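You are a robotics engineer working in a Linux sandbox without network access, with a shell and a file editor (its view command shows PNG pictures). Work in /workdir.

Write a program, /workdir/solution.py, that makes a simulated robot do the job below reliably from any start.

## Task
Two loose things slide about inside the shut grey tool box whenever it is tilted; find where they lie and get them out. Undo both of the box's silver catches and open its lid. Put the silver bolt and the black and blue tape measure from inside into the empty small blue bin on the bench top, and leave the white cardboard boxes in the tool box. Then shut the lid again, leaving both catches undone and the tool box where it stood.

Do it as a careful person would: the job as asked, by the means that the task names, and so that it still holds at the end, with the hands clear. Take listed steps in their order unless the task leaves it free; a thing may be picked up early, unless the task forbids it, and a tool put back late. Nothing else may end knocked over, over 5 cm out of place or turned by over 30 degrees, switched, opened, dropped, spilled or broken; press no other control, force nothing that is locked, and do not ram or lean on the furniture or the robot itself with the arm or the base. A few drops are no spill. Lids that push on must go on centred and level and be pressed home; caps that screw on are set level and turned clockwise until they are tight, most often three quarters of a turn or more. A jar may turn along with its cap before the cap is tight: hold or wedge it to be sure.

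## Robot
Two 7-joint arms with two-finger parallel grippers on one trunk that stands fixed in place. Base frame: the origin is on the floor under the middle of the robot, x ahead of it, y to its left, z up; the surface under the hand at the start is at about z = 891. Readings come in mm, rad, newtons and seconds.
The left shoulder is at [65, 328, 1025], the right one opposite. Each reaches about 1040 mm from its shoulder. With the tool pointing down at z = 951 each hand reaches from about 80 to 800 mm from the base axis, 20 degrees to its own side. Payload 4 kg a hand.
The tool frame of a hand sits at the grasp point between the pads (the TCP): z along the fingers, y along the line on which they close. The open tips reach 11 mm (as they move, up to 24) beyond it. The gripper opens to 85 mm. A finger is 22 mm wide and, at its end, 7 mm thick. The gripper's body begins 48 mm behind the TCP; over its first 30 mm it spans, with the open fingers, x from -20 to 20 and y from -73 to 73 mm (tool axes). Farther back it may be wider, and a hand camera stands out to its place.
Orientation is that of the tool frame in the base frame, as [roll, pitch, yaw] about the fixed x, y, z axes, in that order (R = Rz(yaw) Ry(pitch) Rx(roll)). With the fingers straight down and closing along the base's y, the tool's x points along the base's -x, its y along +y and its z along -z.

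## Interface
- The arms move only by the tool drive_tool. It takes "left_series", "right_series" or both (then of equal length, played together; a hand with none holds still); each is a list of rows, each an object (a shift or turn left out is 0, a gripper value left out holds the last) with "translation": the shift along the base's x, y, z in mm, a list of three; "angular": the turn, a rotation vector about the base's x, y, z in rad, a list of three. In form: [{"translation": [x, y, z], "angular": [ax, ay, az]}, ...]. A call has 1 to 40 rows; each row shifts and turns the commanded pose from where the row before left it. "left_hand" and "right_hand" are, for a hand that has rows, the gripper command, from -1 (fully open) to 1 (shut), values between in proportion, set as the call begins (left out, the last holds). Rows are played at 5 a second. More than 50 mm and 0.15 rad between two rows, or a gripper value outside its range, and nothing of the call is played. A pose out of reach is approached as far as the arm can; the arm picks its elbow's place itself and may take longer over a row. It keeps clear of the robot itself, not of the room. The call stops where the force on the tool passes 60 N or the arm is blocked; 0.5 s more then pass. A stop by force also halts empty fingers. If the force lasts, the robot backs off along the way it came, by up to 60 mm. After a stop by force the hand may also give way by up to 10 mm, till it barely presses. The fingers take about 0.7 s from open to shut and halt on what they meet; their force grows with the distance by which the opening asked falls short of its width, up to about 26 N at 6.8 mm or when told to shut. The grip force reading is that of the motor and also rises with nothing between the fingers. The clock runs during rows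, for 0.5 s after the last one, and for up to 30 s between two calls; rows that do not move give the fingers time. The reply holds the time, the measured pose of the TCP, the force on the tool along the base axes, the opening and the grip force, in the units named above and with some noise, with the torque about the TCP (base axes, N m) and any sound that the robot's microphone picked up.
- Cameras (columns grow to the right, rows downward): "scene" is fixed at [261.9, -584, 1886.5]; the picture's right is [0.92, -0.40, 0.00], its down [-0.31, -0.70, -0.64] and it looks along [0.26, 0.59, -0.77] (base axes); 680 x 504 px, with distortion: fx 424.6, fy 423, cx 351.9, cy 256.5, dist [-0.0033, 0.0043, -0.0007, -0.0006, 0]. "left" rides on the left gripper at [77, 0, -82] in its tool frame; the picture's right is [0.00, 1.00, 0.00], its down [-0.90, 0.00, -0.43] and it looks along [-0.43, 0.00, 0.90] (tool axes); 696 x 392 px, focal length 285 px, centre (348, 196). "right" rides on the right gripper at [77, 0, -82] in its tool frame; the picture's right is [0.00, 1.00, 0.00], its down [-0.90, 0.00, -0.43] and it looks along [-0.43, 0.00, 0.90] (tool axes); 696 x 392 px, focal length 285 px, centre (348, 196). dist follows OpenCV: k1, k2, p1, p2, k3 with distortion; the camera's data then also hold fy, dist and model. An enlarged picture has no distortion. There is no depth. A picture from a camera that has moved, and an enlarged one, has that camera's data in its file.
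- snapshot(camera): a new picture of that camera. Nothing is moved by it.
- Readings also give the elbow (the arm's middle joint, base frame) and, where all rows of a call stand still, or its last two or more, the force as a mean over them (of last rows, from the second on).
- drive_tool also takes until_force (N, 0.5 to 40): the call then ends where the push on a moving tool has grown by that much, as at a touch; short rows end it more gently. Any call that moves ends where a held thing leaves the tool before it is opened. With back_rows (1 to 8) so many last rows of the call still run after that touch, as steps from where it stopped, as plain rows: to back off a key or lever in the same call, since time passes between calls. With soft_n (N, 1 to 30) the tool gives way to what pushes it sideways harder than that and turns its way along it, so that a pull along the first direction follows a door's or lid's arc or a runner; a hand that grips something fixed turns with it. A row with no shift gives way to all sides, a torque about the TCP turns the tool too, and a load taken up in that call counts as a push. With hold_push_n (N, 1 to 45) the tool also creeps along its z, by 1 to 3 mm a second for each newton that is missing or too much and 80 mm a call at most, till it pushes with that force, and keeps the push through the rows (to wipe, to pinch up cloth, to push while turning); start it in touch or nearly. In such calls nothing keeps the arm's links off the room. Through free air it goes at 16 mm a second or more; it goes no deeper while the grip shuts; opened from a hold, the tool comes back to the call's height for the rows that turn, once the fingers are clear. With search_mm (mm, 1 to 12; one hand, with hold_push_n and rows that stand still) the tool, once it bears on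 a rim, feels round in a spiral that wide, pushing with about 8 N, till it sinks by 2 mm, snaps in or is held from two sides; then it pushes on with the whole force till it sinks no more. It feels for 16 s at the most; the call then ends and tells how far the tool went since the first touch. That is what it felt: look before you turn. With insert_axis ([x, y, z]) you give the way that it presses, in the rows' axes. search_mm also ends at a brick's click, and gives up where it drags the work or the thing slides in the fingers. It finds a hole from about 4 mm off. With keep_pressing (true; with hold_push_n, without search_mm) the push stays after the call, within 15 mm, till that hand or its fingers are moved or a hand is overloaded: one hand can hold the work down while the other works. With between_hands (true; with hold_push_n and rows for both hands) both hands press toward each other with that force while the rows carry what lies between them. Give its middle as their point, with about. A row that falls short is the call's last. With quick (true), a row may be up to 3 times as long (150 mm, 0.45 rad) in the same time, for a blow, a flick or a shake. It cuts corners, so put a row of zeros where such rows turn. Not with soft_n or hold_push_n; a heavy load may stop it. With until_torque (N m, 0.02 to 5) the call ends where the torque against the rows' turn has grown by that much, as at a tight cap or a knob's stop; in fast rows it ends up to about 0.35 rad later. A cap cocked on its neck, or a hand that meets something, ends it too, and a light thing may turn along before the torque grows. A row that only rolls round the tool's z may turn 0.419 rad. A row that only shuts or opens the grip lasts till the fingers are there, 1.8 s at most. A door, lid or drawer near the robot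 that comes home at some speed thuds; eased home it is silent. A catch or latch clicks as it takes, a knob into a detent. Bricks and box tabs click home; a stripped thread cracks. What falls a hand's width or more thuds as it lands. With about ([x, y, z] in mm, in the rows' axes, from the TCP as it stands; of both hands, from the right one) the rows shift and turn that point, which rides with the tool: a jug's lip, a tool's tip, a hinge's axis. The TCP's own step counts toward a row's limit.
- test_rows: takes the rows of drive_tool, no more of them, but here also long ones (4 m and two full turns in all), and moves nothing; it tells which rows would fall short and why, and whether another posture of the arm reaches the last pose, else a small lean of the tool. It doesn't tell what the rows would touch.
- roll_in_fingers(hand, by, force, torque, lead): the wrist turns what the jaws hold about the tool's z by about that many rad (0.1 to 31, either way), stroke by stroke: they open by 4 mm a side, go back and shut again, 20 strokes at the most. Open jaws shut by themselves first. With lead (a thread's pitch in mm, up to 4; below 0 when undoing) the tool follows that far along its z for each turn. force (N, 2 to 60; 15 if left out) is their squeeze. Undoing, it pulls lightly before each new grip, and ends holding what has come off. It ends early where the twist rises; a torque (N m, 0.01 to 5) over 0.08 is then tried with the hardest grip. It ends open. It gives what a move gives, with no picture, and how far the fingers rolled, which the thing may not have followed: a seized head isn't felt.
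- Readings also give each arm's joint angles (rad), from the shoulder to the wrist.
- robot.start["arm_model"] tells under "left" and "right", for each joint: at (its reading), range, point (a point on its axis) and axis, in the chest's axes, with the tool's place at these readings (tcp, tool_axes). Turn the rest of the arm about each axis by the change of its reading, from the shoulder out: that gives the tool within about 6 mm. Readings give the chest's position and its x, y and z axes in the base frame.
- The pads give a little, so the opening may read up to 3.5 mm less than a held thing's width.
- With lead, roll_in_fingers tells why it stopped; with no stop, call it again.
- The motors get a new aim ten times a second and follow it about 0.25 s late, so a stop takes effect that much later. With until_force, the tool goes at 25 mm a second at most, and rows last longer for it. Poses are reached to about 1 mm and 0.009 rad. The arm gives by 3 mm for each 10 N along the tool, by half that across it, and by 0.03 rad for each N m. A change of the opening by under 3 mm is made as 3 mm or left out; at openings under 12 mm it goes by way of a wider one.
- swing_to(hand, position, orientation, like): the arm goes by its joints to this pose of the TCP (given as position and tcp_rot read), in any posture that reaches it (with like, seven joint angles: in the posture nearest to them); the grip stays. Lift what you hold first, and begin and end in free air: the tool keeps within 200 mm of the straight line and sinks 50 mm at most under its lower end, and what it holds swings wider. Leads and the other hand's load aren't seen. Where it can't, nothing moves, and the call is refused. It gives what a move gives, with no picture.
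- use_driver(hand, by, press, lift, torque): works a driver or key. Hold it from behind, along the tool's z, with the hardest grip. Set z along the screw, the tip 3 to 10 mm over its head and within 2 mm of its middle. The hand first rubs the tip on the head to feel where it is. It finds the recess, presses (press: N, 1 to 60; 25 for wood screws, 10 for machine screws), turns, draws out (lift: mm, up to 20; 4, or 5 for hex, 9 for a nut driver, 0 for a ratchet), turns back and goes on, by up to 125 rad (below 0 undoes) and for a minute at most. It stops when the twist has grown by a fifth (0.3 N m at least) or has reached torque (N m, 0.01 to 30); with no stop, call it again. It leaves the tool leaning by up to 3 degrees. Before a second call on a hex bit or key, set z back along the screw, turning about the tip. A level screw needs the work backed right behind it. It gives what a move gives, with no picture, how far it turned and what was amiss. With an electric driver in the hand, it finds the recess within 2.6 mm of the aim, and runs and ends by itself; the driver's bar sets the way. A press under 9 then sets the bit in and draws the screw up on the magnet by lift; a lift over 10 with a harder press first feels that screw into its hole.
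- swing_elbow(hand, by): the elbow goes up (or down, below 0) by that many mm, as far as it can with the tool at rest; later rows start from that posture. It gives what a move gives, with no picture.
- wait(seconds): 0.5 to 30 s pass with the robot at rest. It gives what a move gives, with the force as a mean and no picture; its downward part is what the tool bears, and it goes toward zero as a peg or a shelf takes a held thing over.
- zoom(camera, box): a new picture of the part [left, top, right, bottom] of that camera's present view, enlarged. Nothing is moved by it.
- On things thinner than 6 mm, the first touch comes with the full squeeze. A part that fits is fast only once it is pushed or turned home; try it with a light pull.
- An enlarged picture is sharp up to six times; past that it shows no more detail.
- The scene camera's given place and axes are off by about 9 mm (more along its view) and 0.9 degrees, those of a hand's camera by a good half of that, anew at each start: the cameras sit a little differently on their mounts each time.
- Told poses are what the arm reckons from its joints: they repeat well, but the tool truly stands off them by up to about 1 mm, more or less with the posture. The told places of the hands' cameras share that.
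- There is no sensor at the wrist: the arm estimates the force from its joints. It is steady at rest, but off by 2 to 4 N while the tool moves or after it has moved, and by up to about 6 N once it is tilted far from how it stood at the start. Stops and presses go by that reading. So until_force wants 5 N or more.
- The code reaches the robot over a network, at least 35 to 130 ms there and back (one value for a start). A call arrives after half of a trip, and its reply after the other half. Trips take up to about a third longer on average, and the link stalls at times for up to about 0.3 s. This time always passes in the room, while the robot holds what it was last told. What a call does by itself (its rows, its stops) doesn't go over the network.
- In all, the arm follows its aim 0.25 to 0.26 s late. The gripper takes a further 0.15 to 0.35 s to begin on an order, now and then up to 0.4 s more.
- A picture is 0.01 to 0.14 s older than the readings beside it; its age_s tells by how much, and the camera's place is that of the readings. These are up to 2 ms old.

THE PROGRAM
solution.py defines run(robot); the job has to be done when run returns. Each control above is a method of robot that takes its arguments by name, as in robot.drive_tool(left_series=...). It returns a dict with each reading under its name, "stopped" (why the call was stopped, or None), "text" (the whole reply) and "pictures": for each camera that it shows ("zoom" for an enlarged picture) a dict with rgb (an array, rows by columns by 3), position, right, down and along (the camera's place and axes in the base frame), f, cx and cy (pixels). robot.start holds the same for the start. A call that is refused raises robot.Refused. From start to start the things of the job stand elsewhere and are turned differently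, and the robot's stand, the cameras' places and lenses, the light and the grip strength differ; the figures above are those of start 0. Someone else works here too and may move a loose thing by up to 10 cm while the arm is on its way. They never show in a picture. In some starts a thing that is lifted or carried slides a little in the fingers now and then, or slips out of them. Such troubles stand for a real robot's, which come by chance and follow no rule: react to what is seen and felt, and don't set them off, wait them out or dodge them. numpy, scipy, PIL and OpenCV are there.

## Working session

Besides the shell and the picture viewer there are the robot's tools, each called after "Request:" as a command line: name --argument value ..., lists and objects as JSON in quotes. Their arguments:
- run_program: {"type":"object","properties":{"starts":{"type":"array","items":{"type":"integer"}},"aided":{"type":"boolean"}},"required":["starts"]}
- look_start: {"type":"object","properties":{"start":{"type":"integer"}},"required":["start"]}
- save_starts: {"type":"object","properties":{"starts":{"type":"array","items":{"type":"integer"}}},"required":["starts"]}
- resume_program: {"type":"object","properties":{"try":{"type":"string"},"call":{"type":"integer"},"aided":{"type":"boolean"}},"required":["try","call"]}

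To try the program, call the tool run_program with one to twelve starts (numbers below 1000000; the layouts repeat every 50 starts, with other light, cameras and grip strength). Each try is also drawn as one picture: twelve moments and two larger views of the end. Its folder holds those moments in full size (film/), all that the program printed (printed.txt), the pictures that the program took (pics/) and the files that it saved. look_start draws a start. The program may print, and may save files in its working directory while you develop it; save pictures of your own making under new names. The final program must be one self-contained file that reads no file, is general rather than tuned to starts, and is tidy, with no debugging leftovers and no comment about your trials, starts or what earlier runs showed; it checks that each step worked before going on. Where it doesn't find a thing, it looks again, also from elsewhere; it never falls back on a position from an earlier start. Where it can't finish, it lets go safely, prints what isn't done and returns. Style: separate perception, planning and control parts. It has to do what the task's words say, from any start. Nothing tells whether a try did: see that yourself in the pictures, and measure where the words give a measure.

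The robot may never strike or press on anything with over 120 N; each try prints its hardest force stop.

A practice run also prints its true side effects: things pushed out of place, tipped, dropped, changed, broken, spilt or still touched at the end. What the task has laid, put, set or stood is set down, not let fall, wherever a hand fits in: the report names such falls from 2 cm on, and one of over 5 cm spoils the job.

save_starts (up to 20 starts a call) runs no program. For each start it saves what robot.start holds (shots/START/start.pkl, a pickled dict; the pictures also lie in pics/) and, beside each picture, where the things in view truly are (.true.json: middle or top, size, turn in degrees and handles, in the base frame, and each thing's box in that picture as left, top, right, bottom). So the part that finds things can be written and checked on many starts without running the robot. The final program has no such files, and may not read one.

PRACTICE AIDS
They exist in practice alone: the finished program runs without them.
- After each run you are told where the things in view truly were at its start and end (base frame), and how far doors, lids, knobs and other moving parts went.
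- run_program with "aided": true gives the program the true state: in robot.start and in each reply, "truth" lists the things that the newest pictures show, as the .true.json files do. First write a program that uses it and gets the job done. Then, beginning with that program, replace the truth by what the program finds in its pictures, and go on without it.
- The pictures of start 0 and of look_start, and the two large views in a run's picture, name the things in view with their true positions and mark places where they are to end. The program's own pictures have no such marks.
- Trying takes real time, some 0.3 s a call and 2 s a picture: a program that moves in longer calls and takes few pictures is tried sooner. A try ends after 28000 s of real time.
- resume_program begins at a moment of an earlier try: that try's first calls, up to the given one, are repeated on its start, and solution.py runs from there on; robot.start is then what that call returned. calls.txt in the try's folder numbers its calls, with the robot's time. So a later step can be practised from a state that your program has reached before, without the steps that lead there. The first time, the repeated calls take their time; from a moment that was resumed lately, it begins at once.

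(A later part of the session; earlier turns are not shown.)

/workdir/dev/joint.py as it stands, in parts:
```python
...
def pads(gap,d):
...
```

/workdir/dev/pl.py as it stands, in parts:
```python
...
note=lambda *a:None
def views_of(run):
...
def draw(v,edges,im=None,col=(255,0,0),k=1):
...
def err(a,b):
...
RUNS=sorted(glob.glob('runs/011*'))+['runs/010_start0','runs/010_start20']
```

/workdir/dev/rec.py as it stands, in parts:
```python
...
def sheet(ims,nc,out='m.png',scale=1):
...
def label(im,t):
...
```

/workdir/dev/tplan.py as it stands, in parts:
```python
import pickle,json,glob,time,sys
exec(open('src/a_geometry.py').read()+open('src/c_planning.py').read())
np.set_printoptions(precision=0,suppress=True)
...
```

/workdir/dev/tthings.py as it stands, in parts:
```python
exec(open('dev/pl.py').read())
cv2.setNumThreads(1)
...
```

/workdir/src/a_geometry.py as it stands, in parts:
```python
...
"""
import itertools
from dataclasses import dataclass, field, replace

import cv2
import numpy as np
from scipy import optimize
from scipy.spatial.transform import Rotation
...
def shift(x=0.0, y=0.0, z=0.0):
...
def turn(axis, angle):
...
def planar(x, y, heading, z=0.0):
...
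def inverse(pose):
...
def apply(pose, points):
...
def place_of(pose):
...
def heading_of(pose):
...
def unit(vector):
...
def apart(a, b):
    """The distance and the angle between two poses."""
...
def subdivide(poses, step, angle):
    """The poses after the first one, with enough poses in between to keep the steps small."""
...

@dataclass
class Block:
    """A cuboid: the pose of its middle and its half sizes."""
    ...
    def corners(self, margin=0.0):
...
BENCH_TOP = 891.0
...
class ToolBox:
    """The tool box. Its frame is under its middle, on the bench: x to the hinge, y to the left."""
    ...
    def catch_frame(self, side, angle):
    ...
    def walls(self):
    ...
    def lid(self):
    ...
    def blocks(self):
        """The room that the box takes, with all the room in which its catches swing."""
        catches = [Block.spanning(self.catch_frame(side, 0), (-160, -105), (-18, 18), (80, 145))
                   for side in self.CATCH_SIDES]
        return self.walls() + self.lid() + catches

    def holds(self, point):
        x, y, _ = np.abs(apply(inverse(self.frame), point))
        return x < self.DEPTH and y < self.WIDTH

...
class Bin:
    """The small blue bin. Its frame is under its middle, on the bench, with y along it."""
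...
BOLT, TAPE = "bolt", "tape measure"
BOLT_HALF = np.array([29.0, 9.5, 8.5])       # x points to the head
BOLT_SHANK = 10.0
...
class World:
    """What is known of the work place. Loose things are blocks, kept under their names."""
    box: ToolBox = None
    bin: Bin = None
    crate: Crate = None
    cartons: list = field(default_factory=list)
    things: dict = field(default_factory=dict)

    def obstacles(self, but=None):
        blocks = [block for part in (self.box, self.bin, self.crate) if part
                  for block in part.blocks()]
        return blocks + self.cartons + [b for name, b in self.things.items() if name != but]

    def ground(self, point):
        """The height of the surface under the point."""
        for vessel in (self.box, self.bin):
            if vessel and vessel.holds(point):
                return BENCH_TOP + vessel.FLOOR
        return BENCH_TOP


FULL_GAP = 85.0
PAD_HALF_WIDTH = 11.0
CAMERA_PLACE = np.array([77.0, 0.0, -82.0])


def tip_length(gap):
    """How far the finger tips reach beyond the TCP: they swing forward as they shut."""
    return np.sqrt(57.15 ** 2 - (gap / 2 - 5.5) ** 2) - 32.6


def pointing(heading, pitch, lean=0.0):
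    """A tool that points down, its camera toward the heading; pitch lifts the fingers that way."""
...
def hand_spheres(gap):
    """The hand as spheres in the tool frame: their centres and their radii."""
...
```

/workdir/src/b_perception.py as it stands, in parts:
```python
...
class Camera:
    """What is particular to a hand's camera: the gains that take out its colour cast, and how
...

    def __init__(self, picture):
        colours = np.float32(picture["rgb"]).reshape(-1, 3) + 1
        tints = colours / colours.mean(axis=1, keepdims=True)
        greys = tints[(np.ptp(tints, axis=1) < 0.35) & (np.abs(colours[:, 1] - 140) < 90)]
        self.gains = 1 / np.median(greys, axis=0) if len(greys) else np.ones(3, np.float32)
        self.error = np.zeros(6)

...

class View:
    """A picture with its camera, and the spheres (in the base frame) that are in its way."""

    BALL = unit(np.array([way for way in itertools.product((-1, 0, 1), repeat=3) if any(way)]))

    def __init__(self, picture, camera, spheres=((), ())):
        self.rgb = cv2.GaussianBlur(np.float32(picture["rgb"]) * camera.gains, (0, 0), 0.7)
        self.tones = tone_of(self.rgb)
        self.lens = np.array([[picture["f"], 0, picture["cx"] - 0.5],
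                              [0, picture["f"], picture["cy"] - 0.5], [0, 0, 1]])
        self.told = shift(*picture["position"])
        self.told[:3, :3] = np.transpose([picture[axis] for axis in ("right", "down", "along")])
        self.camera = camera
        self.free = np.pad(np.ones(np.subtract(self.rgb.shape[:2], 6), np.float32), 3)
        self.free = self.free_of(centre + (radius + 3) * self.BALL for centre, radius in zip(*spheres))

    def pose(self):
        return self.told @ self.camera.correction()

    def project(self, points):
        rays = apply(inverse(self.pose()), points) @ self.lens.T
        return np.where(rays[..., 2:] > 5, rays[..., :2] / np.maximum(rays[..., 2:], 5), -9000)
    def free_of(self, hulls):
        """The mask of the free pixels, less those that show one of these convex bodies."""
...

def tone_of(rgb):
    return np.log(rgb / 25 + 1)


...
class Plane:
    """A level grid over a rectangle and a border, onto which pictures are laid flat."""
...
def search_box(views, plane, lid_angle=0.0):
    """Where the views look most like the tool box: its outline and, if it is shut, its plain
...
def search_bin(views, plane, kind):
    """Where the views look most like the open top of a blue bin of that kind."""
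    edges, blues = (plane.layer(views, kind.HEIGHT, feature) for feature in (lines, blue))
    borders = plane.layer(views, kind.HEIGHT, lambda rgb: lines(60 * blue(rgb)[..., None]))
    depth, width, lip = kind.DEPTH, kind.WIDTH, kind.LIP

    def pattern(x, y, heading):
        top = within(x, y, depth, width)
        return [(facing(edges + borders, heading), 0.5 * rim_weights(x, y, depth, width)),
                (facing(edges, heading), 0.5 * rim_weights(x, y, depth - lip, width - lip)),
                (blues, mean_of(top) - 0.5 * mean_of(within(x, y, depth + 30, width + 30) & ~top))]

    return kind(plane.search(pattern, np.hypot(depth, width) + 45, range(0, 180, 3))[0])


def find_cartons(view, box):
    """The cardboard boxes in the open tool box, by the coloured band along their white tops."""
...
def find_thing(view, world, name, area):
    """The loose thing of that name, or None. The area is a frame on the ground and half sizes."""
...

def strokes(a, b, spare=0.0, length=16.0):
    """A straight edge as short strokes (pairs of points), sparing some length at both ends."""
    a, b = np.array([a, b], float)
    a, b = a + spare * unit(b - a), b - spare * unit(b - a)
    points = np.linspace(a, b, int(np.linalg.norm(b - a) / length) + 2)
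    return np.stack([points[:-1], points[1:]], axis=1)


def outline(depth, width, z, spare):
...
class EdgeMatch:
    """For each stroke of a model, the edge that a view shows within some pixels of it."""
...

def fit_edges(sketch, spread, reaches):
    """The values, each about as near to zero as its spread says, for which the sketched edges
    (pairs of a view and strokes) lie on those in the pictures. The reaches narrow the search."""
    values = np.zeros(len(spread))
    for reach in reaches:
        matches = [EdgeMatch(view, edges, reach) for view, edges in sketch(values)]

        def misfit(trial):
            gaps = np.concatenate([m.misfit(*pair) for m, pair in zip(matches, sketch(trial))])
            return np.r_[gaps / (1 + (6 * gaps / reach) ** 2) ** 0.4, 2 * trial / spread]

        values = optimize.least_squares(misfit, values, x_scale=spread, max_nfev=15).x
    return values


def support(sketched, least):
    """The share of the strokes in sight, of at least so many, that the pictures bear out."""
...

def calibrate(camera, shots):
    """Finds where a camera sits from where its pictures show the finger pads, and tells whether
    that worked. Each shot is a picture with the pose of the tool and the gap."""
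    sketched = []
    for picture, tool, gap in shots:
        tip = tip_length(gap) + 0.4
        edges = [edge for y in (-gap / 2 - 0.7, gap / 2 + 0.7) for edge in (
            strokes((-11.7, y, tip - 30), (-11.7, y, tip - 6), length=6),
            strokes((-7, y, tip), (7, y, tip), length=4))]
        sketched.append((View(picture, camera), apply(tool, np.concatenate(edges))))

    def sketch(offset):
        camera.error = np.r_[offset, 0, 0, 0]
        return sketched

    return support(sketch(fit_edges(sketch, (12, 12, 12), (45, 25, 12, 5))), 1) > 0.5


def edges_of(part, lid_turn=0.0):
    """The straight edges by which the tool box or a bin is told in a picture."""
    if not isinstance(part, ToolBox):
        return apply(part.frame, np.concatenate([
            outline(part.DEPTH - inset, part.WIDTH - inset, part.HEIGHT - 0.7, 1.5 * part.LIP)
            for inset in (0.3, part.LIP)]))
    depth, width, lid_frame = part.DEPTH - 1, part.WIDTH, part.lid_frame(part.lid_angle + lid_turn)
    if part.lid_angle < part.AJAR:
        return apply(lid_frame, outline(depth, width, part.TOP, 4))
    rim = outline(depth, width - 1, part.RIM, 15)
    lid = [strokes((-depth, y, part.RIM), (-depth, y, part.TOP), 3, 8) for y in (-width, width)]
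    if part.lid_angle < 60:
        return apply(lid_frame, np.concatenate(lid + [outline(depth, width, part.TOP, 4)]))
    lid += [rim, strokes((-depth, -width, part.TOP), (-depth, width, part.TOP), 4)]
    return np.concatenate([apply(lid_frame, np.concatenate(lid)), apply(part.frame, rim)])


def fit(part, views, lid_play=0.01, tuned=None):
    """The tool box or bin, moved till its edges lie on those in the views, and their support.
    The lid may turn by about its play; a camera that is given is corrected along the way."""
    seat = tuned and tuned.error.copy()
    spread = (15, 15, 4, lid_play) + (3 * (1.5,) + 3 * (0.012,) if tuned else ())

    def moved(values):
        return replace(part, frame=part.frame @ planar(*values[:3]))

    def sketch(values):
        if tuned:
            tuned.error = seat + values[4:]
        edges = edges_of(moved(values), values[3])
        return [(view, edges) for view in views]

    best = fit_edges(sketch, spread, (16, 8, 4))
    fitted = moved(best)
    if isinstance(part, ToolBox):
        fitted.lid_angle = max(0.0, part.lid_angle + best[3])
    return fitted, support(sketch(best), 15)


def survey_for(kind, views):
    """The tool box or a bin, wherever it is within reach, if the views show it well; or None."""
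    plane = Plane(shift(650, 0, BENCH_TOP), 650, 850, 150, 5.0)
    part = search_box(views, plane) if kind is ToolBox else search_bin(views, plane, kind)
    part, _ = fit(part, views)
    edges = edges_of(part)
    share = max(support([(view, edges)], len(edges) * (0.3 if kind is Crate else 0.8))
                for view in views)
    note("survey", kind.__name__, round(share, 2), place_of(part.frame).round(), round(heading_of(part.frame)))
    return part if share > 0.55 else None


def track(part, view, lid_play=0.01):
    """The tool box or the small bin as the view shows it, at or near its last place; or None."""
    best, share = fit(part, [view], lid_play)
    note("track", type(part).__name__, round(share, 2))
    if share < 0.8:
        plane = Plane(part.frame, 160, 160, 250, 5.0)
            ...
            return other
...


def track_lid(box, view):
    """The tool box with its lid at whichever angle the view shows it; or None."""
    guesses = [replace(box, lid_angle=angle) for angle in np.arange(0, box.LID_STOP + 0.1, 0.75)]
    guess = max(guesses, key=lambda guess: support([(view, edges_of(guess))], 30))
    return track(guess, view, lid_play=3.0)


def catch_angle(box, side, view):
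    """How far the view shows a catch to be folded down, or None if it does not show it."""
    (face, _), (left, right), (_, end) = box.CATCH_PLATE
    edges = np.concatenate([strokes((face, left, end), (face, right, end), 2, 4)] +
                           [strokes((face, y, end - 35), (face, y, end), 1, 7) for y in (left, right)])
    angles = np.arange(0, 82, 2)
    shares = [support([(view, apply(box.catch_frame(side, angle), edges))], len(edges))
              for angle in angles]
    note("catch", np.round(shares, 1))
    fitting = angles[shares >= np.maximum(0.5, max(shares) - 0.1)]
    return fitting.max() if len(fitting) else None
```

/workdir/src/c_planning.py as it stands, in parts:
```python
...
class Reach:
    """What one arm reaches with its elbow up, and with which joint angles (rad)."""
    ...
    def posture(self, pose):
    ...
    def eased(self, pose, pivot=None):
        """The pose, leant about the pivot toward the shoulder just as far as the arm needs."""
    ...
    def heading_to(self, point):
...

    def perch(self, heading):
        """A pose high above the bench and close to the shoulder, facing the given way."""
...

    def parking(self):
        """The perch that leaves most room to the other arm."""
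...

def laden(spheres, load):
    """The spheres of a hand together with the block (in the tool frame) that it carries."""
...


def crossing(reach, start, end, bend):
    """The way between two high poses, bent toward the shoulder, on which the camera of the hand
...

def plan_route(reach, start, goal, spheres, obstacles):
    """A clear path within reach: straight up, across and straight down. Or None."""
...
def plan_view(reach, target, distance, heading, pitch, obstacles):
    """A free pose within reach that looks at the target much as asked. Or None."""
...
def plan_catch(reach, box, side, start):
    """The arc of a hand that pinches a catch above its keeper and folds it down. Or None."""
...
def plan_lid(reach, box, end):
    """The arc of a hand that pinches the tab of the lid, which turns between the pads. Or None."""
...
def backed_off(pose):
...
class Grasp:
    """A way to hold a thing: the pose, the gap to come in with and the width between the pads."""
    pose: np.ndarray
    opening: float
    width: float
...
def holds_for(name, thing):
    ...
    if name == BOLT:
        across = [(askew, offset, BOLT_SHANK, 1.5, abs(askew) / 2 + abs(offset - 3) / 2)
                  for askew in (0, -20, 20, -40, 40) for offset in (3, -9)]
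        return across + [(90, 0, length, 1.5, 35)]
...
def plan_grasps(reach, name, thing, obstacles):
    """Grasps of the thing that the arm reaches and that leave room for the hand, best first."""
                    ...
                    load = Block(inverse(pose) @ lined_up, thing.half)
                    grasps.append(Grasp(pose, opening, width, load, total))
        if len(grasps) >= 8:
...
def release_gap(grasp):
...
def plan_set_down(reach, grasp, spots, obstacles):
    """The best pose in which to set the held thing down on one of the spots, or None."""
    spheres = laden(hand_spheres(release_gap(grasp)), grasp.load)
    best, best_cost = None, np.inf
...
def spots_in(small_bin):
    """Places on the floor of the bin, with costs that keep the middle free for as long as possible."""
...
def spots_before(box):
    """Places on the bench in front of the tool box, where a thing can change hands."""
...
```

```bash
cd /workdir && python3 - <<'E'
s=open('src/b_perception.py').read()
a=s.index('def track_lid')
s=s[:a]+'''def track_lid(box, view):
    """The tool box with its lid at whichever angle the view shows it; or None."""
    def merit(guess):
        match = EdgeMatch(view, edges_of(guess), 6)
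        return (match.weights * (1 - np.abs(match.offsets) / 10) - 0.3)[match.seen].sum()

    guesses = [replace(box, lid_angle=angle) for angle in np.arange(0, box.LID_STOP + 2, 0.75)]
    return track(max(guesses, key=merit), view, lid_play=3.0)


def catch_angle(box, side, view):
    """How far the view shows a catch to stand out from the box; zero if it does not."""
    (face, _), (left, right), (_, end) = box.CATCH_PLATE
    edges = np.concatenate([strokes((face, left, end), (face, right, end), 2, 4)] +
                           [strokes((face, y, end - 25), (face, y, end), 1, 6) for y in (left, right)])
    angles = np.arange(24, 82, 2)
    shares = [support([(view, apply(box.catch_frame(side, angle), edges))], len(edges))
              for angle in angles]
    note("catch", np.round(shares, 1))
    return angles[shares >= np.maximum(0.6, max(shares) - 0.2)].max(initial=0)
'''
open('src/b_perception.py','w').write(s)
E
python3 /tmp/t11.py
```

```text
tune     [-0.8 -2.6 -0.3  0.8] [ 0.4 -0.2 -0.1  0.9] [1.7 2.2 0.1 0.9]
front    [-0.8 -2.7 -0.3  0.8  0.   0. ] [ 0.4 -0.2 -0.1  0.9  0.   0. ] [1.6 2.1 0.1 0.9 0.  0. ]
pre1     [-2.5 -1.8 -1.2  0.8  0. ] [-0.7 -0.2 -0.4  0.9  0. ] [0.8 1.1 0.  1.  0. ]
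post1    [-2.  -2.2 -0.3  0.  48. ] [-0.9 -0.2 -0.1  0.8 80. ] [ 1.2  2.7  0.2  0.8 80. ]
pre2     [-5.1 -2.6 -0.3  0.7  0. ] [-1.2  0.2 -0.1  0.9  0. ] [0.7 2.8 1.4 1.  0. ]
post2    [-1.7 -2.  -0.3  0.  40. ] [-0.7 -0.2 -0.1  0.8 80. ] [ 3.2  2.7  0.8  0.8 80. ]
over     [-0.9 -1.7 -0.3  0.9  0.   0. ] [ 0.5  0.4 -0.   1.   0.   0. ] [ 1.6  1.8  0.1  1.  80.  80. ]
prelid   [-0.3 -2.4 -0.4  1. ] [ 0.3  0.1 -0.1  1. ] [1.6 1.5 0.1 1. ]
open     [-1.3 -2.9 -0.5  0.9 -0.3  0.6] [-0.3  0.2 -0.   1.  -0.2  1.6] [0.8 2.5 0.1 1.  0.  3.3]
inside   [ 0.8  1.1 -0.7  0.7] [ 3.1  3.3 -0.2  0.8] [3.8 5.4 0.1 0.9]
inside2  [ 0.3 -1.9 -0.6  0. ] [ 3.2  3.  -0.1  0.8] [3.6 5.4 0.4 0.9]
preshut  [ -1.2  -2.9  -0.4   0.6 -45.    0.6] [-0.2  0.5 -0.1  1.  -0.2  1.7] [  3.9   2.8   0.1   1.   -0.1 169.3]
shut     [-1.2 -2.  -0.3  0.   0.   0.3] [ 0.4 -0.7 -0.1  1.   0.4  2.5] [  1.6   2.4   0.2   1.   99.  226.7]
end      [-0.3 -2.5 -0.4  0.5  0.1  1.   0.   0. ] [ 0.5  0.5 -0.1  0.9  0.2  1.7  0.   0. ] [ 5.7  2.5  0.2  1.  99.  99.  80.  80. ]
```

```bash
cd /workdir && cat > /tmp/t12.py <<'E'
exec(open('dev/pl.py').read())
ims=[]
for run in RUNS:
    V,m=views_of(run); L=[v for v in V if v.cam=='left']
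    b,s=fit(L[2].w.box,[L[0],L[2]],tuned=m['left'])
    K=L[2:11]+L[-4:]
    for tag,v in zip('front pre1 post1 pre2 post2 over prelid open inside inside2 preshut shut end'.split(),K):
        t=v.w.box; b,s=fit(t,[v]); e=err(b.frame,t.frame); show=False
        if tag in('preshut','end') and s<.7 or tag[:4]in('pre1','pre2') and (abs(e[0])>2.4 or abs(e[2])>1.1): show=True
        if tag[:4]=='post' and catch_angle(t,'left' if tag=='post1' else 'right',v)<60: show=True
        if show:
            E=[edges_of(b)]+[apply(b.catch_frame(s_,80)@shift(-120,0,118)@turn(Y,90),outline(29,18,0,1)) for s_ in b.CATCH_SIDES]
            ims.append(label(draw(v,np.concatenate(E)),f'{run[14:]} {tag} {s:.2f} {e.round(1)}'))
print(len(ims)); sheet(ims[-6:],3)
E
python3 /tmp/t12.py
```

```text
5
```

View /workdir/m.png

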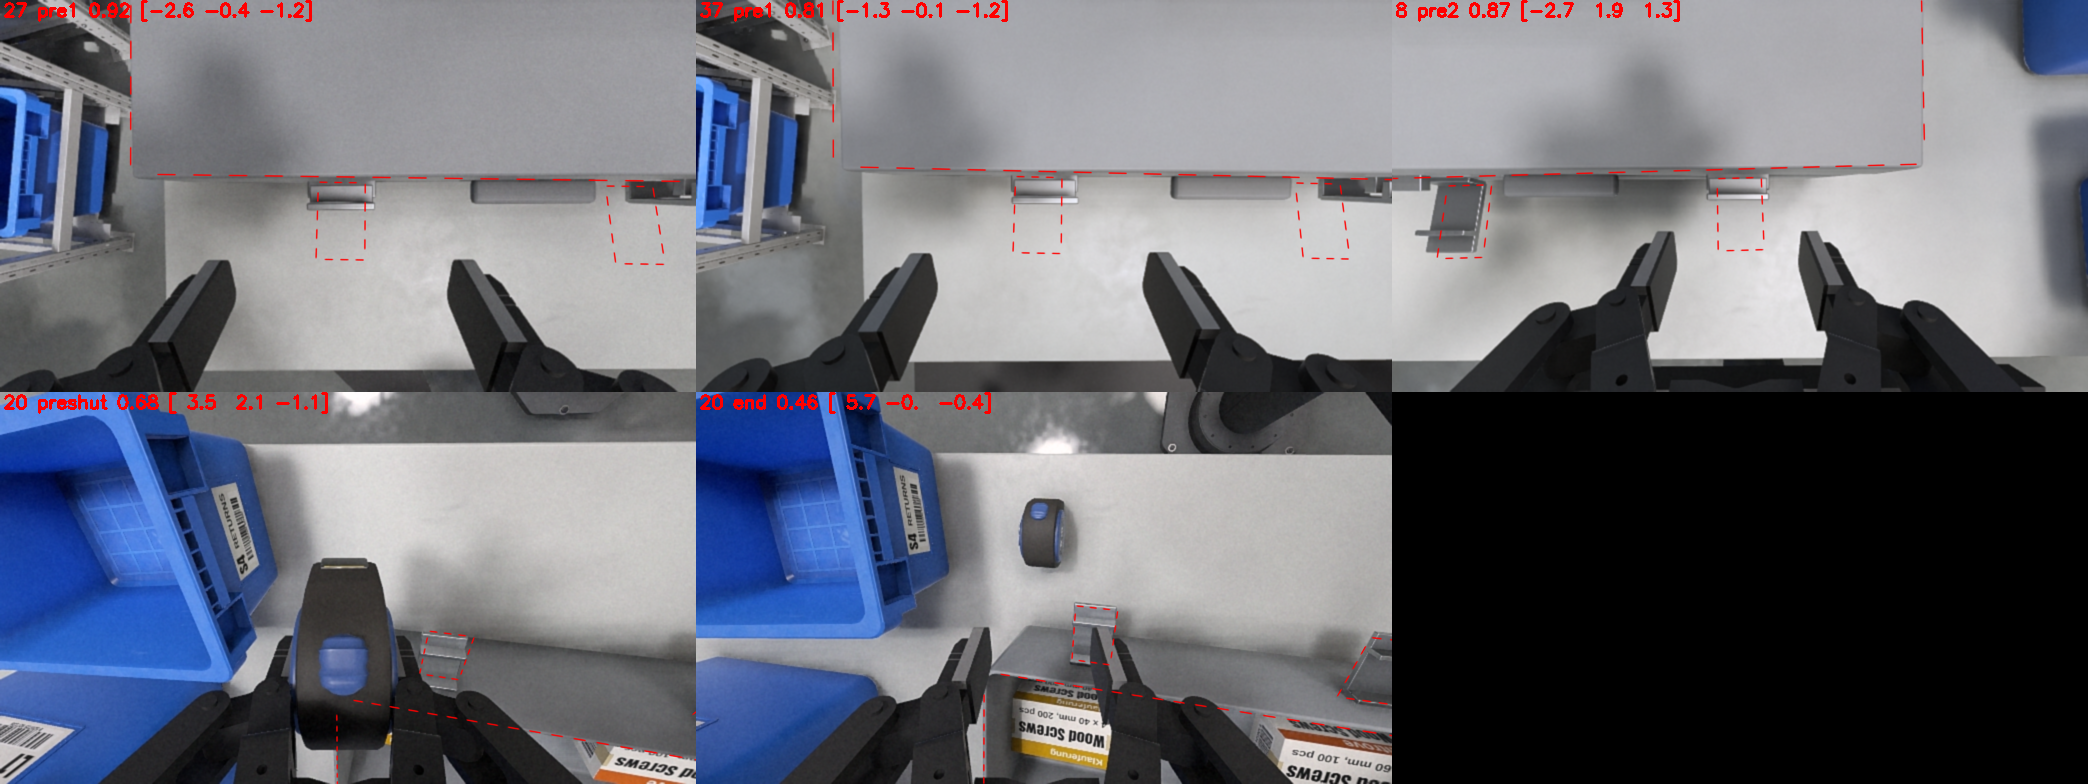

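```bash
cd /workdir && cp src/d_control.py old/ && cat > src/d_control.py <<'E'


# ======================================================================================
# Control: the arms
# ======================================================================================

class Trouble(Exception):
    """A step did not work."""


def needed(plan, reason):
    if plan is None:
        raise Trouble(reason)
    return plan


class Arm:
    """One arm with its gripper and camera. It keeps the commanded pose, from which rows count."""

    def __init__(self, robot, hand):
        self.robot, self.hand = robot, hand
        self._read(robot.start)
        self.aim = self.pose
        self.reach = Reach(robot.start, hand)
        self.camera = Camera(robot.start["pictures"][hand], self.pose)
        self.grasp = None

    def _read(self, reply):
        self.pose = shift(*reply[f"{self.hand}_position"])
        self.pose[:3, :3] = Rotation.from_euler("xyz", reply[f"{self.hand}_tcp_rot"]).as_matrix()
        self.gap = reply[f"{self.hand}_finger_gap"]

    def _rows(self, path):
        steps = map(step_between, [self.aim] + path, path)
        return [{"translation": move.tolist(), "angular": rotation.tolist()}
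                for move, rotation in steps]

    def _drive(self, path, **options):
        reply = self.robot.drive_tool(**{f"{self.hand}_series": self._rows(path) + [{}]}, **options)
        self._read(reply)
        goal = path[-1] if path else self.aim
        distance, angle = apart(self.pose, goal)
        arrived = not reply["stopped"] and distance < 7 and angle < 3
        self.aim = goal if arrived else self.pose
        return arrived

    def follow(self, path, step=32.0, **options):
        """Moves through the poses; tells whether the tool got to the last one."""
        path = subdivide([self.aim] + path, step, 7.0)
        for first in range(0, len(path), 39):
            arrived = self._drive(path[first:first + 39], **options)
            if self.grasp and not self.holds(self.grasp):
                raise Trouble(f"the {self.grasp.name} slipped out of the fingers")
            if not arrived:
                return False
        return True

    def can_follow(self, path):
        rows = self._rows(path[::-(len(path) // 40 + 1)][::-1])
        reply = self.robot.test_rows(**{f"{self.hand}_series": rows})
        return f"{self.hand} hand would fall short" not in reply

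    def swing(self, pose):
        """Goes to the pose by the joints, into the posture with the elbow up; tells if it could."""
        angles = Rotation.from_matrix(pose[:3, :3]).as_euler("xyz")
        try:
            self._read(self.robot.swing_to(hand=self.hand, position=place_of(pose).tolist(),
                                           orientation=angles.tolist(),
                                           like=self.reach.posture(pose).tolist()))
        except self.robot.Refused:
            return False
        self.aim = self.pose
        return apart(self.pose, pose)[0] < 10

    def set_gap(self, gap):
        self._drive([], **{f"{self.hand}_hand": float(np.clip(1 - 2 * gap / FULL_GAP, -1, 1))})

    def holds(self, grasp):
        return 0.6 * grasp.width < self.gap < grasp.width + 12

    def picture(self):
        return self.robot.snapshot(camera=self.hand)["pictures"][self.hand]

    def look(self):
        load = [self.grasp.load.corners()] if self.grasp else []
        return View(self.picture(), self.camera, hand_hulls(self.gap) + load)


# ======================================================================================
# Control: the job
# ======================================================================================

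@dataclass
class Step:
    """A step of the job: how to see whether it is done, how to do it, and how often to try."""
    name: str
    is_done: Callable
    act: Callable
    tries: int = 4


class Job:
    TOUCH = 8.0                              # newtons at which a guarded move ends

    def __init__(self, robot):
        self.robot = robot
        self.arms = [Arm(robot, hand) for hand in ("left", "right")]
        self.main = self.active = self.arms[0]
        self.world = World()
        self.box_at_first = None

    def steps(self):
        catches = [Step(f"undo the {side} catch", partial(self.is_undone, side),
                        partial(self.undo_catch, side)) for side in ToolBox.CATCH_SIDES]
        things = [Step(f"put the {name} into the bin", partial(self.is_in_bin, name),
                       partial(self.move, name), tries=9) for name in (BOLT, TAPE)]
        return [Step("find the tool box and the bin", lambda: self.box_at_first, self.survey, tries=2),
                *catches,
                Step("open the lid", self.is_open, partial(self.swing_lid, ToolBox.LID_OPEN)),
                *things,
                Step("shut the lid", self.is_shut, partial(self.swing_lid, 0.0)),
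                *[replace(step, name=f"see that the {side} catch is still undone")
                  for side, step in zip(ToolBox.CATCH_SIDES, catches)]]

    def carry_out(self, step):
        """Acts until a fresh look shows that the step is done."""
        reason = "it did not take effect"
        for tries_left in range(step.tries, -1, -1):
            if step.is_done():
                return
            if not tries_left:
                raise Trouble(reason)
            try:
                step.act()
            except (Trouble, self.robot.Refused) as trouble:
                reason = str(trouble)
                print(f"While trying to {step.name}: {reason}.")
                self.let_go()

    # Getting about

    def travel(self, arm, goal, then=()):
        """Takes the hand to the goal, in a posture from which it can go on as given."""
        if np.all(np.less(apart(arm.aim, goal), (6, 2))):
            return
        obstacles = self.world.obstacles(but=arm.grasp and arm.grasp.name)
        path = needed(plan_route(arm.reach, arm.aim, goal, laden(arm.gap, arm.grasp), obstacles),
                      f"there is no clear way for the {arm.hand} hand")
        if not arm.can_follow(path + list(then)):
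            top = int(np.argmax([round(pose[2, 3] / 20) for pose in path]))
            if arm.follow(path[:top + 1]):
                path = path[top:]
                arm.swing(arm.aim)
        if not arm.follow(path):
            raise Trouble(f"the {arm.hand} hand did not get to where it was sent")

    def activate(self, arm):
        """Parks the other arm, so that this one has the bench to itself."""
        for other in self.arms:
            if other is not arm:
                self.travel(other, other.reach.parking())
        self.active = arm

    def withdraw(self):
        arm = self.active
        self.let_go()
        self.travel(arm, arm.reach.perch(arm.reach.heading_to(place_of(arm.pose))))

    # Looking

    def look_at(self, arm, target, distance, heading, pitch):
        self.activate(arm)
        pose = plan_view(arm.reach, target, distance, heading, pitch, self.world.obstacles())
        self.travel(arm, needed(pose, f"the {arm.hand} hand has no room to look from"))
        return arm.look()

    def survey(self):
        """Finds the tool box and the bins from high up, and how the cameras sit on the hands."""
        world = self.world
        pictures = {arm: [arm.picture()] for arm in self.arms}
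        for arm in self.arms:
            arm.follow([shift(z=max(0.0, BENCH_TOP + 400 - arm.aim[2, 3])) @ arm.aim])
        for heading in (0, 40, -30):
            for arm in self.arms[::1 if heading >= 0 else -1]:
                arm.swing(arm.reach.lookout(heading))
                pictures[arm].append(arm.picture())
            if not all([calibrate(arm.camera, pictures[arm], arm.gap) for arm in self.arms]):
                continue
            views = [View(picture, arm.camera, hand_hulls(arm.gap))
                     for arm in self.arms for picture in pictures[arm][1:]]
            world.box, world.bin, world.crate = (survey_for(kind, views) for kind in (ToolBox, Bin, Crate))
            if world.box and world.bin and world.crate:
                break
        needed(world.box and world.bin, "the pictures do not show both of them")
        self.main = min(self.arms, key=lambda arm: arm.reach.span_to(place_of(world.box.frame)))
        views.append(self.inspect_box())
        for arm in self.arms:
            own = [view for view in views if view.camera is arm.camera]
            fit(world.box if arm is self.main else world.bin, own, NARROW, tuned=arm.camera)
        self.box_at_first = world.box

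    def inspect_box(self):
        """Finds the tool box and its lid anew, from the front; returns the view that showed it."""
        box = self.world.box
        target, pitch = ((-90, 0, 130), 38) if box.lid_angle < 60 else ((25, 0, 110), 26)
        for distance, askew in ((310, 0), (440, 0), (400, -30), (400, 30)):
            view = self.look_at(self.main, apply(box.frame, target), distance,
                                heading_of(box.frame) + askew, pitch)
            found = track(box, view, lid_play=1.0) or track_lid(box, view)
            if found and apart(found.frame, box.frame)[0] < 30:
                self.world.move_vessel("box", found)
                return view
            box = found or box
        raise Trouble("the pictures do not show the tool box")

    def inspect_bin(self, arm, heading):
        """Finds the small bin anew, from above."""
        target = apply(self.world.bin.frame, (0, 0, Bin.HEIGHT)) + apply(turn(Z, heading), (45, 0, 0))
        for distance, pitch in ((310, 22), (450, 22), (420, 40)):
            found = track(self.world.bin, self.look_at(arm, target, distance, heading, pitch))
            if found:
                return self.world.move_vessel("bin", found)
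        raise Trouble("the pictures do not show the bin")

    def take_stock(self):
        """Looks at what lies in the open tool box."""
        world, view = self.world, self.inspect_box()
        world.cartons = find_cartons(view, world.box)
        world.things = {name: thing for name, thing in world.things.items()
                        if not world.box.holds(place_of(thing.pose))}
        for name in (TAPE, BOLT):
            if name not in world.things:
                self.notice(name, view, world.box.floor())

    def notice(self, name, view, area):
        thing = find_thing(view, self.world, name, area)
        if thing:
            self.world.things[name] = thing
        return thing

    def look_for(self, name, arm, place, heading):
        view = self.look_at(arm, place, 280, heading, 14)
        return self.notice(name, view, self.world.area_around(place, 115))

    def find(self, name):
        """Looks for a thing where it was last, then wherever else it can have got to."""
        world = self.world
        last = place_of(world.things[name].pose if name in world.things else world.box.frame)
        if world.box.holds(last):
            self.take_stock()
            if name in world.things:
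                return world.things[name]
        for place in places_to_search(world, last):
            arm = min(self.arms, key=lambda arm: max(800, arm.reach.span_to(place)) - (arm is self.active))
            if self.look_for(name, arm, place, heading_of(arm.aim)):
                return world.things[name]
        raise Trouble(f"the pictures do not show the {name}")

    def is_undone(self, side):
        view = self.inspect_box()
        self.world.catches[side] = catch_angle(self.world.box, side, view)
        return self.world.catches[side] >= 40

    def is_open(self):
        self.inspect_box()
        return self.world.box.lid_angle > 92

    def is_shut(self):
        self.inspect_box()
        return self.world.box.lid_angle < 1.0

    def is_in_bin(self, name):
        return self.world.bin.holds(place_of(self.find(name).pose))

    # Working the catches and the lid

    def swing_part(self, plan, width, locate, eased=0):
        """Pinches a part of the box by its sides, leads it along its arc, and lets it go. So many
        poses at both ends of the arc are taken slowly, and end at a resistance."""
        arm, opening = self.main, min(FULL_GAP, width + 22)
        arc = needed(plan(self.world.box), "it is out of reach")
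        arm.set_gap(opening)
        self.travel(arm, backed_off(arc[0]), arc)
        self.world.box = needed(locate(self.world.box, arm.look()), "the tool box is not where it was")
        arc = needed(plan(self.world.box), "it is out of reach")
        if apart(backed_off(arc[0]), arm.aim)[0] > 25:
            raise Trouble("the tool box is not where it was")
        try:
            if not arm.follow([backed_off(arc[0]), arc[0]], until_force=self.TOUCH + 2):
                raise Trouble("the fingers met something on their way in")
            arm.set_gap(width - 4.5)
            if abs(arm.gap - width) > 2.4:
                raise Trouble(f"the fingers shut to {arm.gap:.0f} mm instead of {width:.0f}")
            if not (arm.follow(arc[1:1 + eased], until_force=20)
                    and arm.follow(arc[1 + eased:len(arc) - eased])):
                raise Trouble("the hand did not get to the end of the arc")
            arm.follow(arc[len(arc) - eased:], step=3.0, until_force=12)
        finally:
            arm.set_gap(opening)
            arm.follow([backed_off(arm.aim)])

    def undo_catch(self, side):
        start = self.world.catches[side]
        self.swing_part(lambda box: plan_catch(self.main.reach, box, side, start),
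                        ToolBox.CATCH_WIDTH, track)

    def swing_lid(self, end):
        world, arm = self.world, self.main
        try:
            self.swing_part(lambda box: plan_lid(arm.reach, box, end), ToolBox.TAB_WIDTH,
                            track if world.box.lid_angle < ToolBox.AJAR else track_lid, eased=2)
            world.box = replace(world.box, lid_angle=end)
        finally:
            if arm.pose[2, 3] > BENCH_TOP + ToolBox.TOP + 45:
                world.box = track_lid(world.box, arm.look()) or world.box

    # Moving the loose things

    def move(self, name):
        """Takes a thing to the bin, or to the bench if only the other hand reaches the bin."""
        world = self.world
        arms = sorted(self.arms, key=lambda arm: arm is not self.active)
        transfer = plan_transfer([arm.reach for arm in arms], world, name)
        if transfer is None and name == BOLT and not self.is_in_bin(TAPE):
            return self.move(TAPE)
        needed(transfer, f"no hand can get at the {name}")
        arm = next(arm for arm in arms if arm.reach is transfer.reach)
        place, heading = place_of(world.things[name].pose), heading_of(transfer.grasp.pose)
        needed(self.look_for(name, arm, place, heading), f"the {name} is not where it was")
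        transfer = needed(plan_transfer([arm.reach], world, name), f"the {name} is out of reach")
        self.pick_up(arm, transfer.grasp)
        self.set_down(arm, transfer.to_bin, heading_of(transfer.goal))
        if transfer.to_bin:
            self.inspect_bin(arm, heading_of(arm.aim))

    def pick_up(self, arm, grasp):
        name, before = grasp.name, self.world.things[grasp.name]
        above = arm.reach.eased(shift(z=75) @ grasp.pose)
        arm.set_gap(grasp.opening)
        self.travel(arm, above, [grasp.pose])
        now = find_thing(arm.look(), self.world, name, self.world.area_around(place_of(before.pose), 60))
        if now and np.any(np.abs(place_of(inverse(before.pose) @ now.pose))[:2] > (22, 7)):
            raise Trouble(f"the {name} is not where it was")
        arm.follow([grasp.pose], until_force=self.TOUCH)
        if apart(arm.pose, grasp.pose)[0] > 5:
            arm.follow([above])
            raise Trouble(f"the hand met something on its way to the {name}")
        arm.set_gap(0)
        if not arm.holds(grasp):
            arm.set_gap(grasp.opening)
            arm.follow([above])
            raise Trouble(f"the fingers did not get hold of the {name}")
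        arm.grasp = grasp

    def set_down(self, arm, to_bin, heading):
        """Lowers the held thing onto the floor of the bin, or else onto the bench, and frees it."""
        world, grasp = self.world, arm.grasp
        for allowance in (12, 18, 30):
            if to_bin:
                self.inspect_bin(arm, heading)
            goals = (plan_set_down(arm.reach, grasp, spots, world.obstacles(but=grasp.name))
                     for spots in [spots_in(world.bin)] * to_bin + [spots_before(world.box)])
            goal = needed(next((goal for goal in goals if goal is not None), None),
                          f"there is no room to set the {grasp.name} down")
            way = [arm.reach.eased(shift(z=z) @ goal) for z in (165, 125, 85, 45, 15, -3)]
            self.travel(arm, way[0], way[1:])
            arm.follow(way[1:], until_force=self.TOUCH)
            if apart(arm.pose, goal)[0] < allowance:
                return self.release(arm)
            arm.follow([way[0]])
        raise Trouble(f"the {grasp.name} met something on its way down")

    def release(self, arm):
        """Opens the fingers; the thing is taken to lie under them until it has been seen again."""
        grasp, arm.grasp = arm.grasp, None
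        arm.set_gap(release_gap(grasp))
        held = arm.pose @ grasp.load.pose
        height = self.world.ground(place_of(held)) + grasp.load.half[2]
        lying = planar(*place_of(held)[:2], heading_of(held), height)
        self.world.things[grasp.name] = Block(lying, grasp.load.half)

    def let_go(self):
        """Frees the working hand of what it may hold, without letting it fall."""
        arm = self.active
        with suppress(Trouble):
            if arm.grasp and arm.holds(arm.grasp):
                self.set_down(arm, False, heading_of(arm.aim))
        with suppress(Trouble):
            if arm.grasp and arm.holds(arm.grasp):
                arm.follow([shift(z=BENCH_TOP - arm.aim[2, 3]) @ arm.aim], until_force=self.TOUCH)
        if arm.grasp:
            self.release(arm)


def run(robot):
    job = Job(robot)
    steps = job.steps()
    try:
        while steps:
            job.carry_out(steps[0])
            steps.pop(0)
        distance, angle = apart(job.box_at_first.frame, job.world.box.frame)
        print(f"All steps are done. The tool box stands {distance:.0f} mm and {angle:.0f} degrees "
              "from where it stood.")
    except (Trouble, robot.Refused) as trouble:
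        print(f"Stopped: {trouble}. Not done: {'; '.join(step.name for step in steps)}.")
    try:
        job.withdraw()
    except (Trouble, robot.Refused) as trouble:
        print(f"Not done: draw the hand back ({trouble}).")
E
python3 - <<'E'
import re
def sub(s,a,b):
    assert s.count(a)==1,(a,s.count(a)); return s.replace(a,b)
s=open('src/a_geometry.py').read()
s=sub(s,"import itertools\nfrom dataclasses import dataclass, field, replace\n","import itertools\nfrom contextlib import suppress\nfrom dataclasses import dataclass, field, replace\nfrom functools import partial\nfrom typing import Callable\n")
s=sub(s,'''        return self.walls() + self.lid() + catches
''','''        return self.walls() + self.lid() + catches

    def floor(self):
        return self.frame @ shift(z=self.FLOOR), self.DEPTH - 10, self.WIDTH - 10
''')
s=sub(s,'''    cartons: list''','''    catches: dict = field(default_factory=dict)
    cartons: list''')
s=sub(s,'''        return BENCH_TOP


''','''        return BENCH_TOP

    def area_around(self, point, half):
        return shift(point[0], point[1], self.ground(point)), half, half

    def move_vessel(self, which, found):
        """Takes the box or the bin as it was found; what lay in it has gone along."""
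        before = getattr(self, which)
        for block in self.cartons + list(self.things.values()):
            if before.holds(place_of(block.pose)) and apart(before.frame, found.frame)[0] > 8:
                block.pose = found.frame @ inverse(before.frame) @ block.pose
        setattr(self, which, found)


''')
s+='''

def hand_hulls(gap):
    """The hand as convex bodies, each a set of points in the tool frame, with some room to spare."""
    ball = unit(np.array([way for way in itertools.product((-1, 0, 1), repeat=3) if any(way)]))
    return [centre + (radius + 3) * ball for centre, radius in zip(*hand_spheres(gap))]
'''
s=sub(s,"       # x points to the head","")
open('src/a_geometry.py','w').write(s)

s=open('src/b_perception.py').read()
s=sub(s,'''    def __init__(self, picture):
''','''    def __init__(self, picture, tool):
        self.tool = inverse(told_pose(picture)) @ tool
''')
a=s.index('class View'); b=s.index('    def pose(self)')
s=s[:a]+'''class View:
    """A picture with its camera. The hulls (in the tool frame) are what stands in its way."""

    def __init__(self, picture, camera, hulls=()):
        self.rgb = cv2.GaussianBlur(np.float32(picture["rgb"]) * camera.gains, (0, 0), 0.7)
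        self.tones = tone_of(self.rgb)
        self.lens = np.array([[picture["f"], 0, picture["cx"] - 0.5],
                              [0, picture["f"], picture["cy"] - 0.5], [0, 0, 1]])
        self.camera, self.told = camera, told_pose(picture)
        self.tool = self.told @ camera.tool
        self.free = np.pad(np.ones(np.subtract(self.rgb.shape[:2], 6), np.float32), 3)
        self.free = self.free_of(apply(self.tool, hull) for hull in hulls)

'''+s[b:]
s=sub(s,'def tone_of','''def told_pose(picture):
    pose = shift(*picture["position"])
    pose[:3, :3] = np.transpose([picture[axis] for axis in ("right", "down", "along")])
    return pose


def tone_of''')
a=s.index('def calibrate'); b=s.index('def edges_of')
s=s[:a]+'''def calibrate(camera, pictures, gap):
    """Finds where a camera sits from where its pictures show the pads; tells if that worked."""
    tip = tip_length(gap) + 0.4
    edges = np.concatenate([edge for y in (-gap / 2 - 0.7, gap / 2 + 0.7) for edge in (
        strokes((-11.7, y, tip - 30), (-11.7, y, tip - 6), length=6),
        strokes((-7, y, tip), (7, y, tip), length=4))])
    views = [View(picture, camera) for picture in pictures]

    def sketch(offset):
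        camera.error = np.r_[offset, 0, 0, 0]
        return [(view, apply(view.tool, edges)) for view in views]

    offset = fit_edges(sketch, (12, 12, 12), (45, 25, 12, 5))
    return max(support([pair], len(edges)) for pair in sketch(offset)) > 0.7


'''+s[b:]
s=sub(s,"def fit(part, views, lid_play","def fit(part, views, reaches, lid_play")
s=sub(s,"spread, (16, 8, 4))","spread, reaches)")
s=sub(s,"fit(part, views)\n","fit(part, views, WIDE)\n")
s=sub(s,'''def strokes(a''','''NARROW, WIDE = (6, 3), (16, 8, 4)            # pixels searched beside an edge, round by round


def strokes(a''')
a=s.index('    best, share = fit(part, [view], lid_play)'); b=s.index('def track_lid')
s=s[:a]+'''    def guesses():
        yield part, NARROW
        yield part, WIDE
        plane = Plane(part.frame, 160, 160, 250, 5.0)
        is_box = isinstance(part, ToolBox)
        yield search_box([view], plane, part.lid_angle) if is_box else search_bin([view], plane, Bin), WIDE

    best, best_share = None, 0.47
    for guess, reaches in guesses():
        fitted, share = fit(guess, [view], reaches, lid_play)
        note("track", type(part).__name__, round(share, 2), place_of(fitted.frame)[:2].round(1), round(heading_of(fitted.frame), 1), round(getattr(fitted, "lid_angle", 0), 1))
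        if share > best_share + 0.08:
            best, best_share = fitted, share
        if best_share > 0.8:
            break
    return best


'''+s[b:]
s=sub(s,"np.hypot(depth, width) + 45, range(0, 180, 3))","np.hypot(depth, width) + 45, range(-90, 90, 3))")
open('src/b_perception.py','w').write(s)

s=open('src/c_planning.py').read()
s=sub(s,'''    def perch(''','''    def span_to(self, point):
        return np.linalg.norm((point - self.shoulder)[:2])

    def lookout(self, heading):
        """A pose from which the camera sees most of the bench that the arm reaches that way."""
        return shift(*self.shoulder) @ turn(Z, heading) @ shift(380, 0, 440) @ pointing(0, 44)

    def perch(''')
a=s.index('def laden'); b=s.index('def crossing')
s=s[:a]+'''def laden(gap, grasp):
    """The spheres of a hand, together with those of what it holds in the grasp, if there is one."""
    centres, radii = hand_spheres(gap)
    if grasp is None:
        return centres, radii
    grid = np.array(list(itertools.product((-1, -0.5, 0, 0.5, 1), (-1, 0, 1), (-1, 0))))
    load = apply(grasp.load.pose, grid * (grasp.load.half - 6))
    return np.concatenate([centres, load]), np.r_[radii, np.full(len(load), 6.0)]


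'''+s[b:]
s=sub(s,'''between the pads."""
    pose:''','''between the pads."""
    name: str
    pose:''')
s=sub(s,"Grasp(pose,","Grasp(name, pose,")
s=sub(s,"abs(offset - 3) / 2)","abs(offset) / 2)").replace("for offset in (3, -9)","for offset in (0, -8, 8)")
s=sub(s,"laden(hand_spheres(release_gap(grasp)), grasp.load)","laden(release_gap(grasp), grasp)")
a=s.index('@dataclass\nclass Transfer')
s=s[:a]+'''def places_to_search(world, last):
    """Where to look for a thing: at its last place, then all over the work place, near ones first."""
    places = [apply(world.box.frame, (x, y, 0)) for x, y in (
        (0, -110), (0, 110), (-210, -190), (-210, 0), (-210, 190), (-60, -290), (110, -290), (0, 290))]
    places += [apply(world.bin.frame, (x, y, 0)) for x, y in (
        (0, -50), (0, 50), (0, -240), (0, 240), (-170, 0), (170, 0))]
    return [last] + sorted(places, key=lambda place: np.linalg.norm(place - last))


@dataclass
class Transfer:
    reach: Reach
    grasp: Grasp
    goal: np.ndarray
    to_bin: bool


def plan_transfer(reaches, world, name):
    """Which of the arms (rather the first) takes the thing, and how: straight to the bin if it
    reaches both places, else to the bench, from where the other one takes it on. Or None."""
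    obstacles = world.obstacles(but=name)
    options = [(grasp.cost + 6 * rank, grasp, reach) for rank, reach in enumerate(reaches)
               for grasp in plan_grasps(reach, name, world.things[name], obstacles)[:8]]
    options.sort(key=lambda option: option[0])
    for to_bin, spots in ((True, spots_in(world.bin)), (False, spots_before(world.box))):
        for _, grasp, reach in options:
            if to_bin and grasp.cost > options[0][1].cost + 12:
                continue
            goal = plan_set_down(reach, grasp, spots, obstacles)
            spheres = laden(grasp.width, grasp)
            if goal is not None and plan_route(reach, grasp.pose, goal, spheres, obstacles):
                return Transfer(reach, grasp, goal, to_bin)
    return None
'''
open('src/c_planning.py','w').write(s)
E
cat > dev/build.sh <<'E'
#!/bin/bash
# build.sh [final]
cd /workdir
if [ "$1" = final ]; then cat src/a_geometry.py src/b_perception.py src/c_planning.py src/d_control.py | grep -v '^ *note(' > solution.py
else cat src/a_geometry.py src/b_perception.py src/c_planning.py src/d_control.py $1 dev/shim.py > solution.py; fi
python3 -m py_compile solution.py && wc -l solution.py; rm -rf __pycache__
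E
chmod +x dev/build.sh; dev/build.sh; df -h /workdir | tail -1; du -sh runs
```

```text
1540 solution.py
/dev/vda        252G  2.4G   79G   3% /
795M	runs
```

Request:
run_program --starts '[3,20,27]' --aided true

```text
start 3: the program ran to its end; ended at 368 s after 202 calls; force stops 0; side effects: none; picture: runs/012_start3/film.png
truly, at the start (base frame, mm): left tool box catch middle [434.0, 310.0, 1009.0], turned to 0.0 degrees (shut 0.0, open 80.0); right tool box catch middle [434.0, 90.0, 1009.0], turned to 0.0 degrees (shut 0.0, open 80.0); tool box lid middle [548.0, 200.0, 1057.0], turned to -0.0 degrees (shut 0.0, open 105.0); small storage bin middle [331.0, -326.0, 966.0], turned -3.0 degrees; tool box middle [553.0, 200.0, 954.0], turned -90.0 degrees
truly, at the end (base frame, mm): left tool box catch middle [419.0, 310.0, 979.0], turned to 80.0 degrees (shut 0.0, open 80.0); right tool box catch middle [419.0, 90.0, 979.0], turned to 80.0 degrees (shut 0.0, open 80.0); tool box lid middle [726.0, 200.0, 1110.0], turned to 105.0 degrees (shut 0.0, open 105.0); bolt middle [335.0, 27.0, 900.0], turned -91.0 degrees; small storage bin middle [331.0, -326.0, 966.0], turned -3.0 degrees; tape measure middle [550.0, 241.0, 928.0], turned -90.0 degrees
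truly, parts that move: left tool box catch turns from 0 (shut) to 80 (open) degrees: 0 at the start, 0 to 80 on the way, 80 at the end; right tool box catch turns from 0 (shut) to 80 (open) degrees: 0 at the start, 0 to 80 on the way, 80 at the end; tool box lid turns from 0 (shut) to 105 (open) degrees: -0 at the start, -0 to 105 on the way, 105 at the end
Stopped: it did not take effect. Not done: put the bolt into the bin; put the tape measure into the bin; shut the lid; see that the left catch is still undone; see that the right catch is still undone.

start 20: the program ran to its end; ended at 145 s after 92 calls; force stops 0; side effects: none; picture: runs/012_start20/film.png
truly, at the start (base frame, mm): left tool box catch middle [477.0, 208.0, 1009.0], turned to 0.0 degrees (shut 0.0, open 80.0); right tool box catch middle [632.0, 52.0, 1009.0], turned to 0.0 degrees (shut 0.0, open 80.0); tool box lid middle [635.0, 210.0, 1057.0], turned to -0.0 degrees (shut 0.0, open 105.0); small storage bin middle [789.0, -242.0, 966.0], turned -128.0 degrees; tool box middle [639.0, 215.0, 954.0], turned -45.0 degrees
truly, at the end (base frame, mm): left tool box catch middle [466.0, 197.0, 979.0], turned to 80.0 degrees (shut 0.0, open 80.0); right tool box catch middle [632.0, 52.0, 1009.0], turned to 0.0 degrees (shut 0.0, open 80.0); tool box lid middle [635.0, 210.0, 1057.0], turned to -0.0 degrees (shut 0.0, open 105.0); small storage bin middle [789.0, -242.0, 966.0], turned -128.0 degrees
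truly, parts that move: left tool box catch turns from 0 (shut) to 80 (open) degrees: 0 at the start, 0 to 80 on the way, 80 at the end; right tool box catch turns from 0 (shut) to 80 (open) degrees: 0 at the start, 0 to 0 on the way, 0 at the end; tool box lid turns from 0 (shut) to 105 (open) degrees: -0 at the start, -0 to -0 on the way, -0 at the end
While trying to undo the left catch: the fingers shut to 31 mm instead of 36.
While trying to undo the right catch: the fingers shut to 32 mm instead of 36.
While trying to undo the right catch: the fingers shut to 32 mm instead of 36.
While trying to undo the right catch: the fingers shut to 32 mm instead of 36.
While trying to undo the right catch: the fingers shut to 32 mm instead of 36.
Stopped: the fingers shut to 32 mm instead of 36. Not done: undo the right catch; open the lid; put the bolt into the bin; put the tape measure into the bin; shut the lid; see that the left catch is still undone; see that the right catch is still undone.

start 27: the program ran to its end; ended at 239 s after 129 calls; force stops 0; side effects: none; picture: runs/012_start27/film.png
truly, at the start (base frame, mm): left tool box catch middle [123.0, 632.0, 1009.0], turned to 0.0 degrees (shut 0.0, open 80.0); right tool box catch middle [279.0, 477.0, 1009.0], turned to 0.0 degrees (shut 0.0, open 80.0); tool box lid middle [281.0, 635.0, 1057.0], turned to -0.0 degrees (shut 0.0, open 105.0); small storage bin middle [530.0, 126.0, 966.0], turned 37.0 degrees; tool box middle [285.0, 639.0, 954.0], turned -45.0 degrees
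truly, at the end (base frame, mm): left tool box catch middle [114.0, 621.0, 979.0], turned to 80.0 degrees (shut 0.0, open 80.0); right tool box catch middle [269.0, 465.0, 979.0], turned to 80.0 degrees (shut 0.0, open 80.0); tool box lid middle [283.0, 634.0, 1057.0], turned to -0.0 degrees (shut 0.0, open 105.0); bolt middle [504.0, 167.0, 904.0], turned 126.0 degrees; small storage bin middle [530.0, 126.0, 966.0], turned 36.0 degrees; tape measure middle [551.0, 102.0, 928.0], turned 127.0 degrees; tool box middle [287.0, 638.0, 954.0], turned -45.0 degrees
truly, parts that move: left tool box catch turns from 0 (shut) to 80 (open) degrees: 0 at the start, 0 to 80 on the way, 80 at the end; right tool box catch turns from 0 (shut) to 80 (open) degrees: 0 at the start, 0 to 80 on the way, 80 at the end; tool box lid turns from 0 (shut) to 105 (open) degrees: -0 at the start, -0 to 105 on the way, -0 at the end
All steps are done. The tool box stands 4 mm and 0 degrees from where it stood.
```

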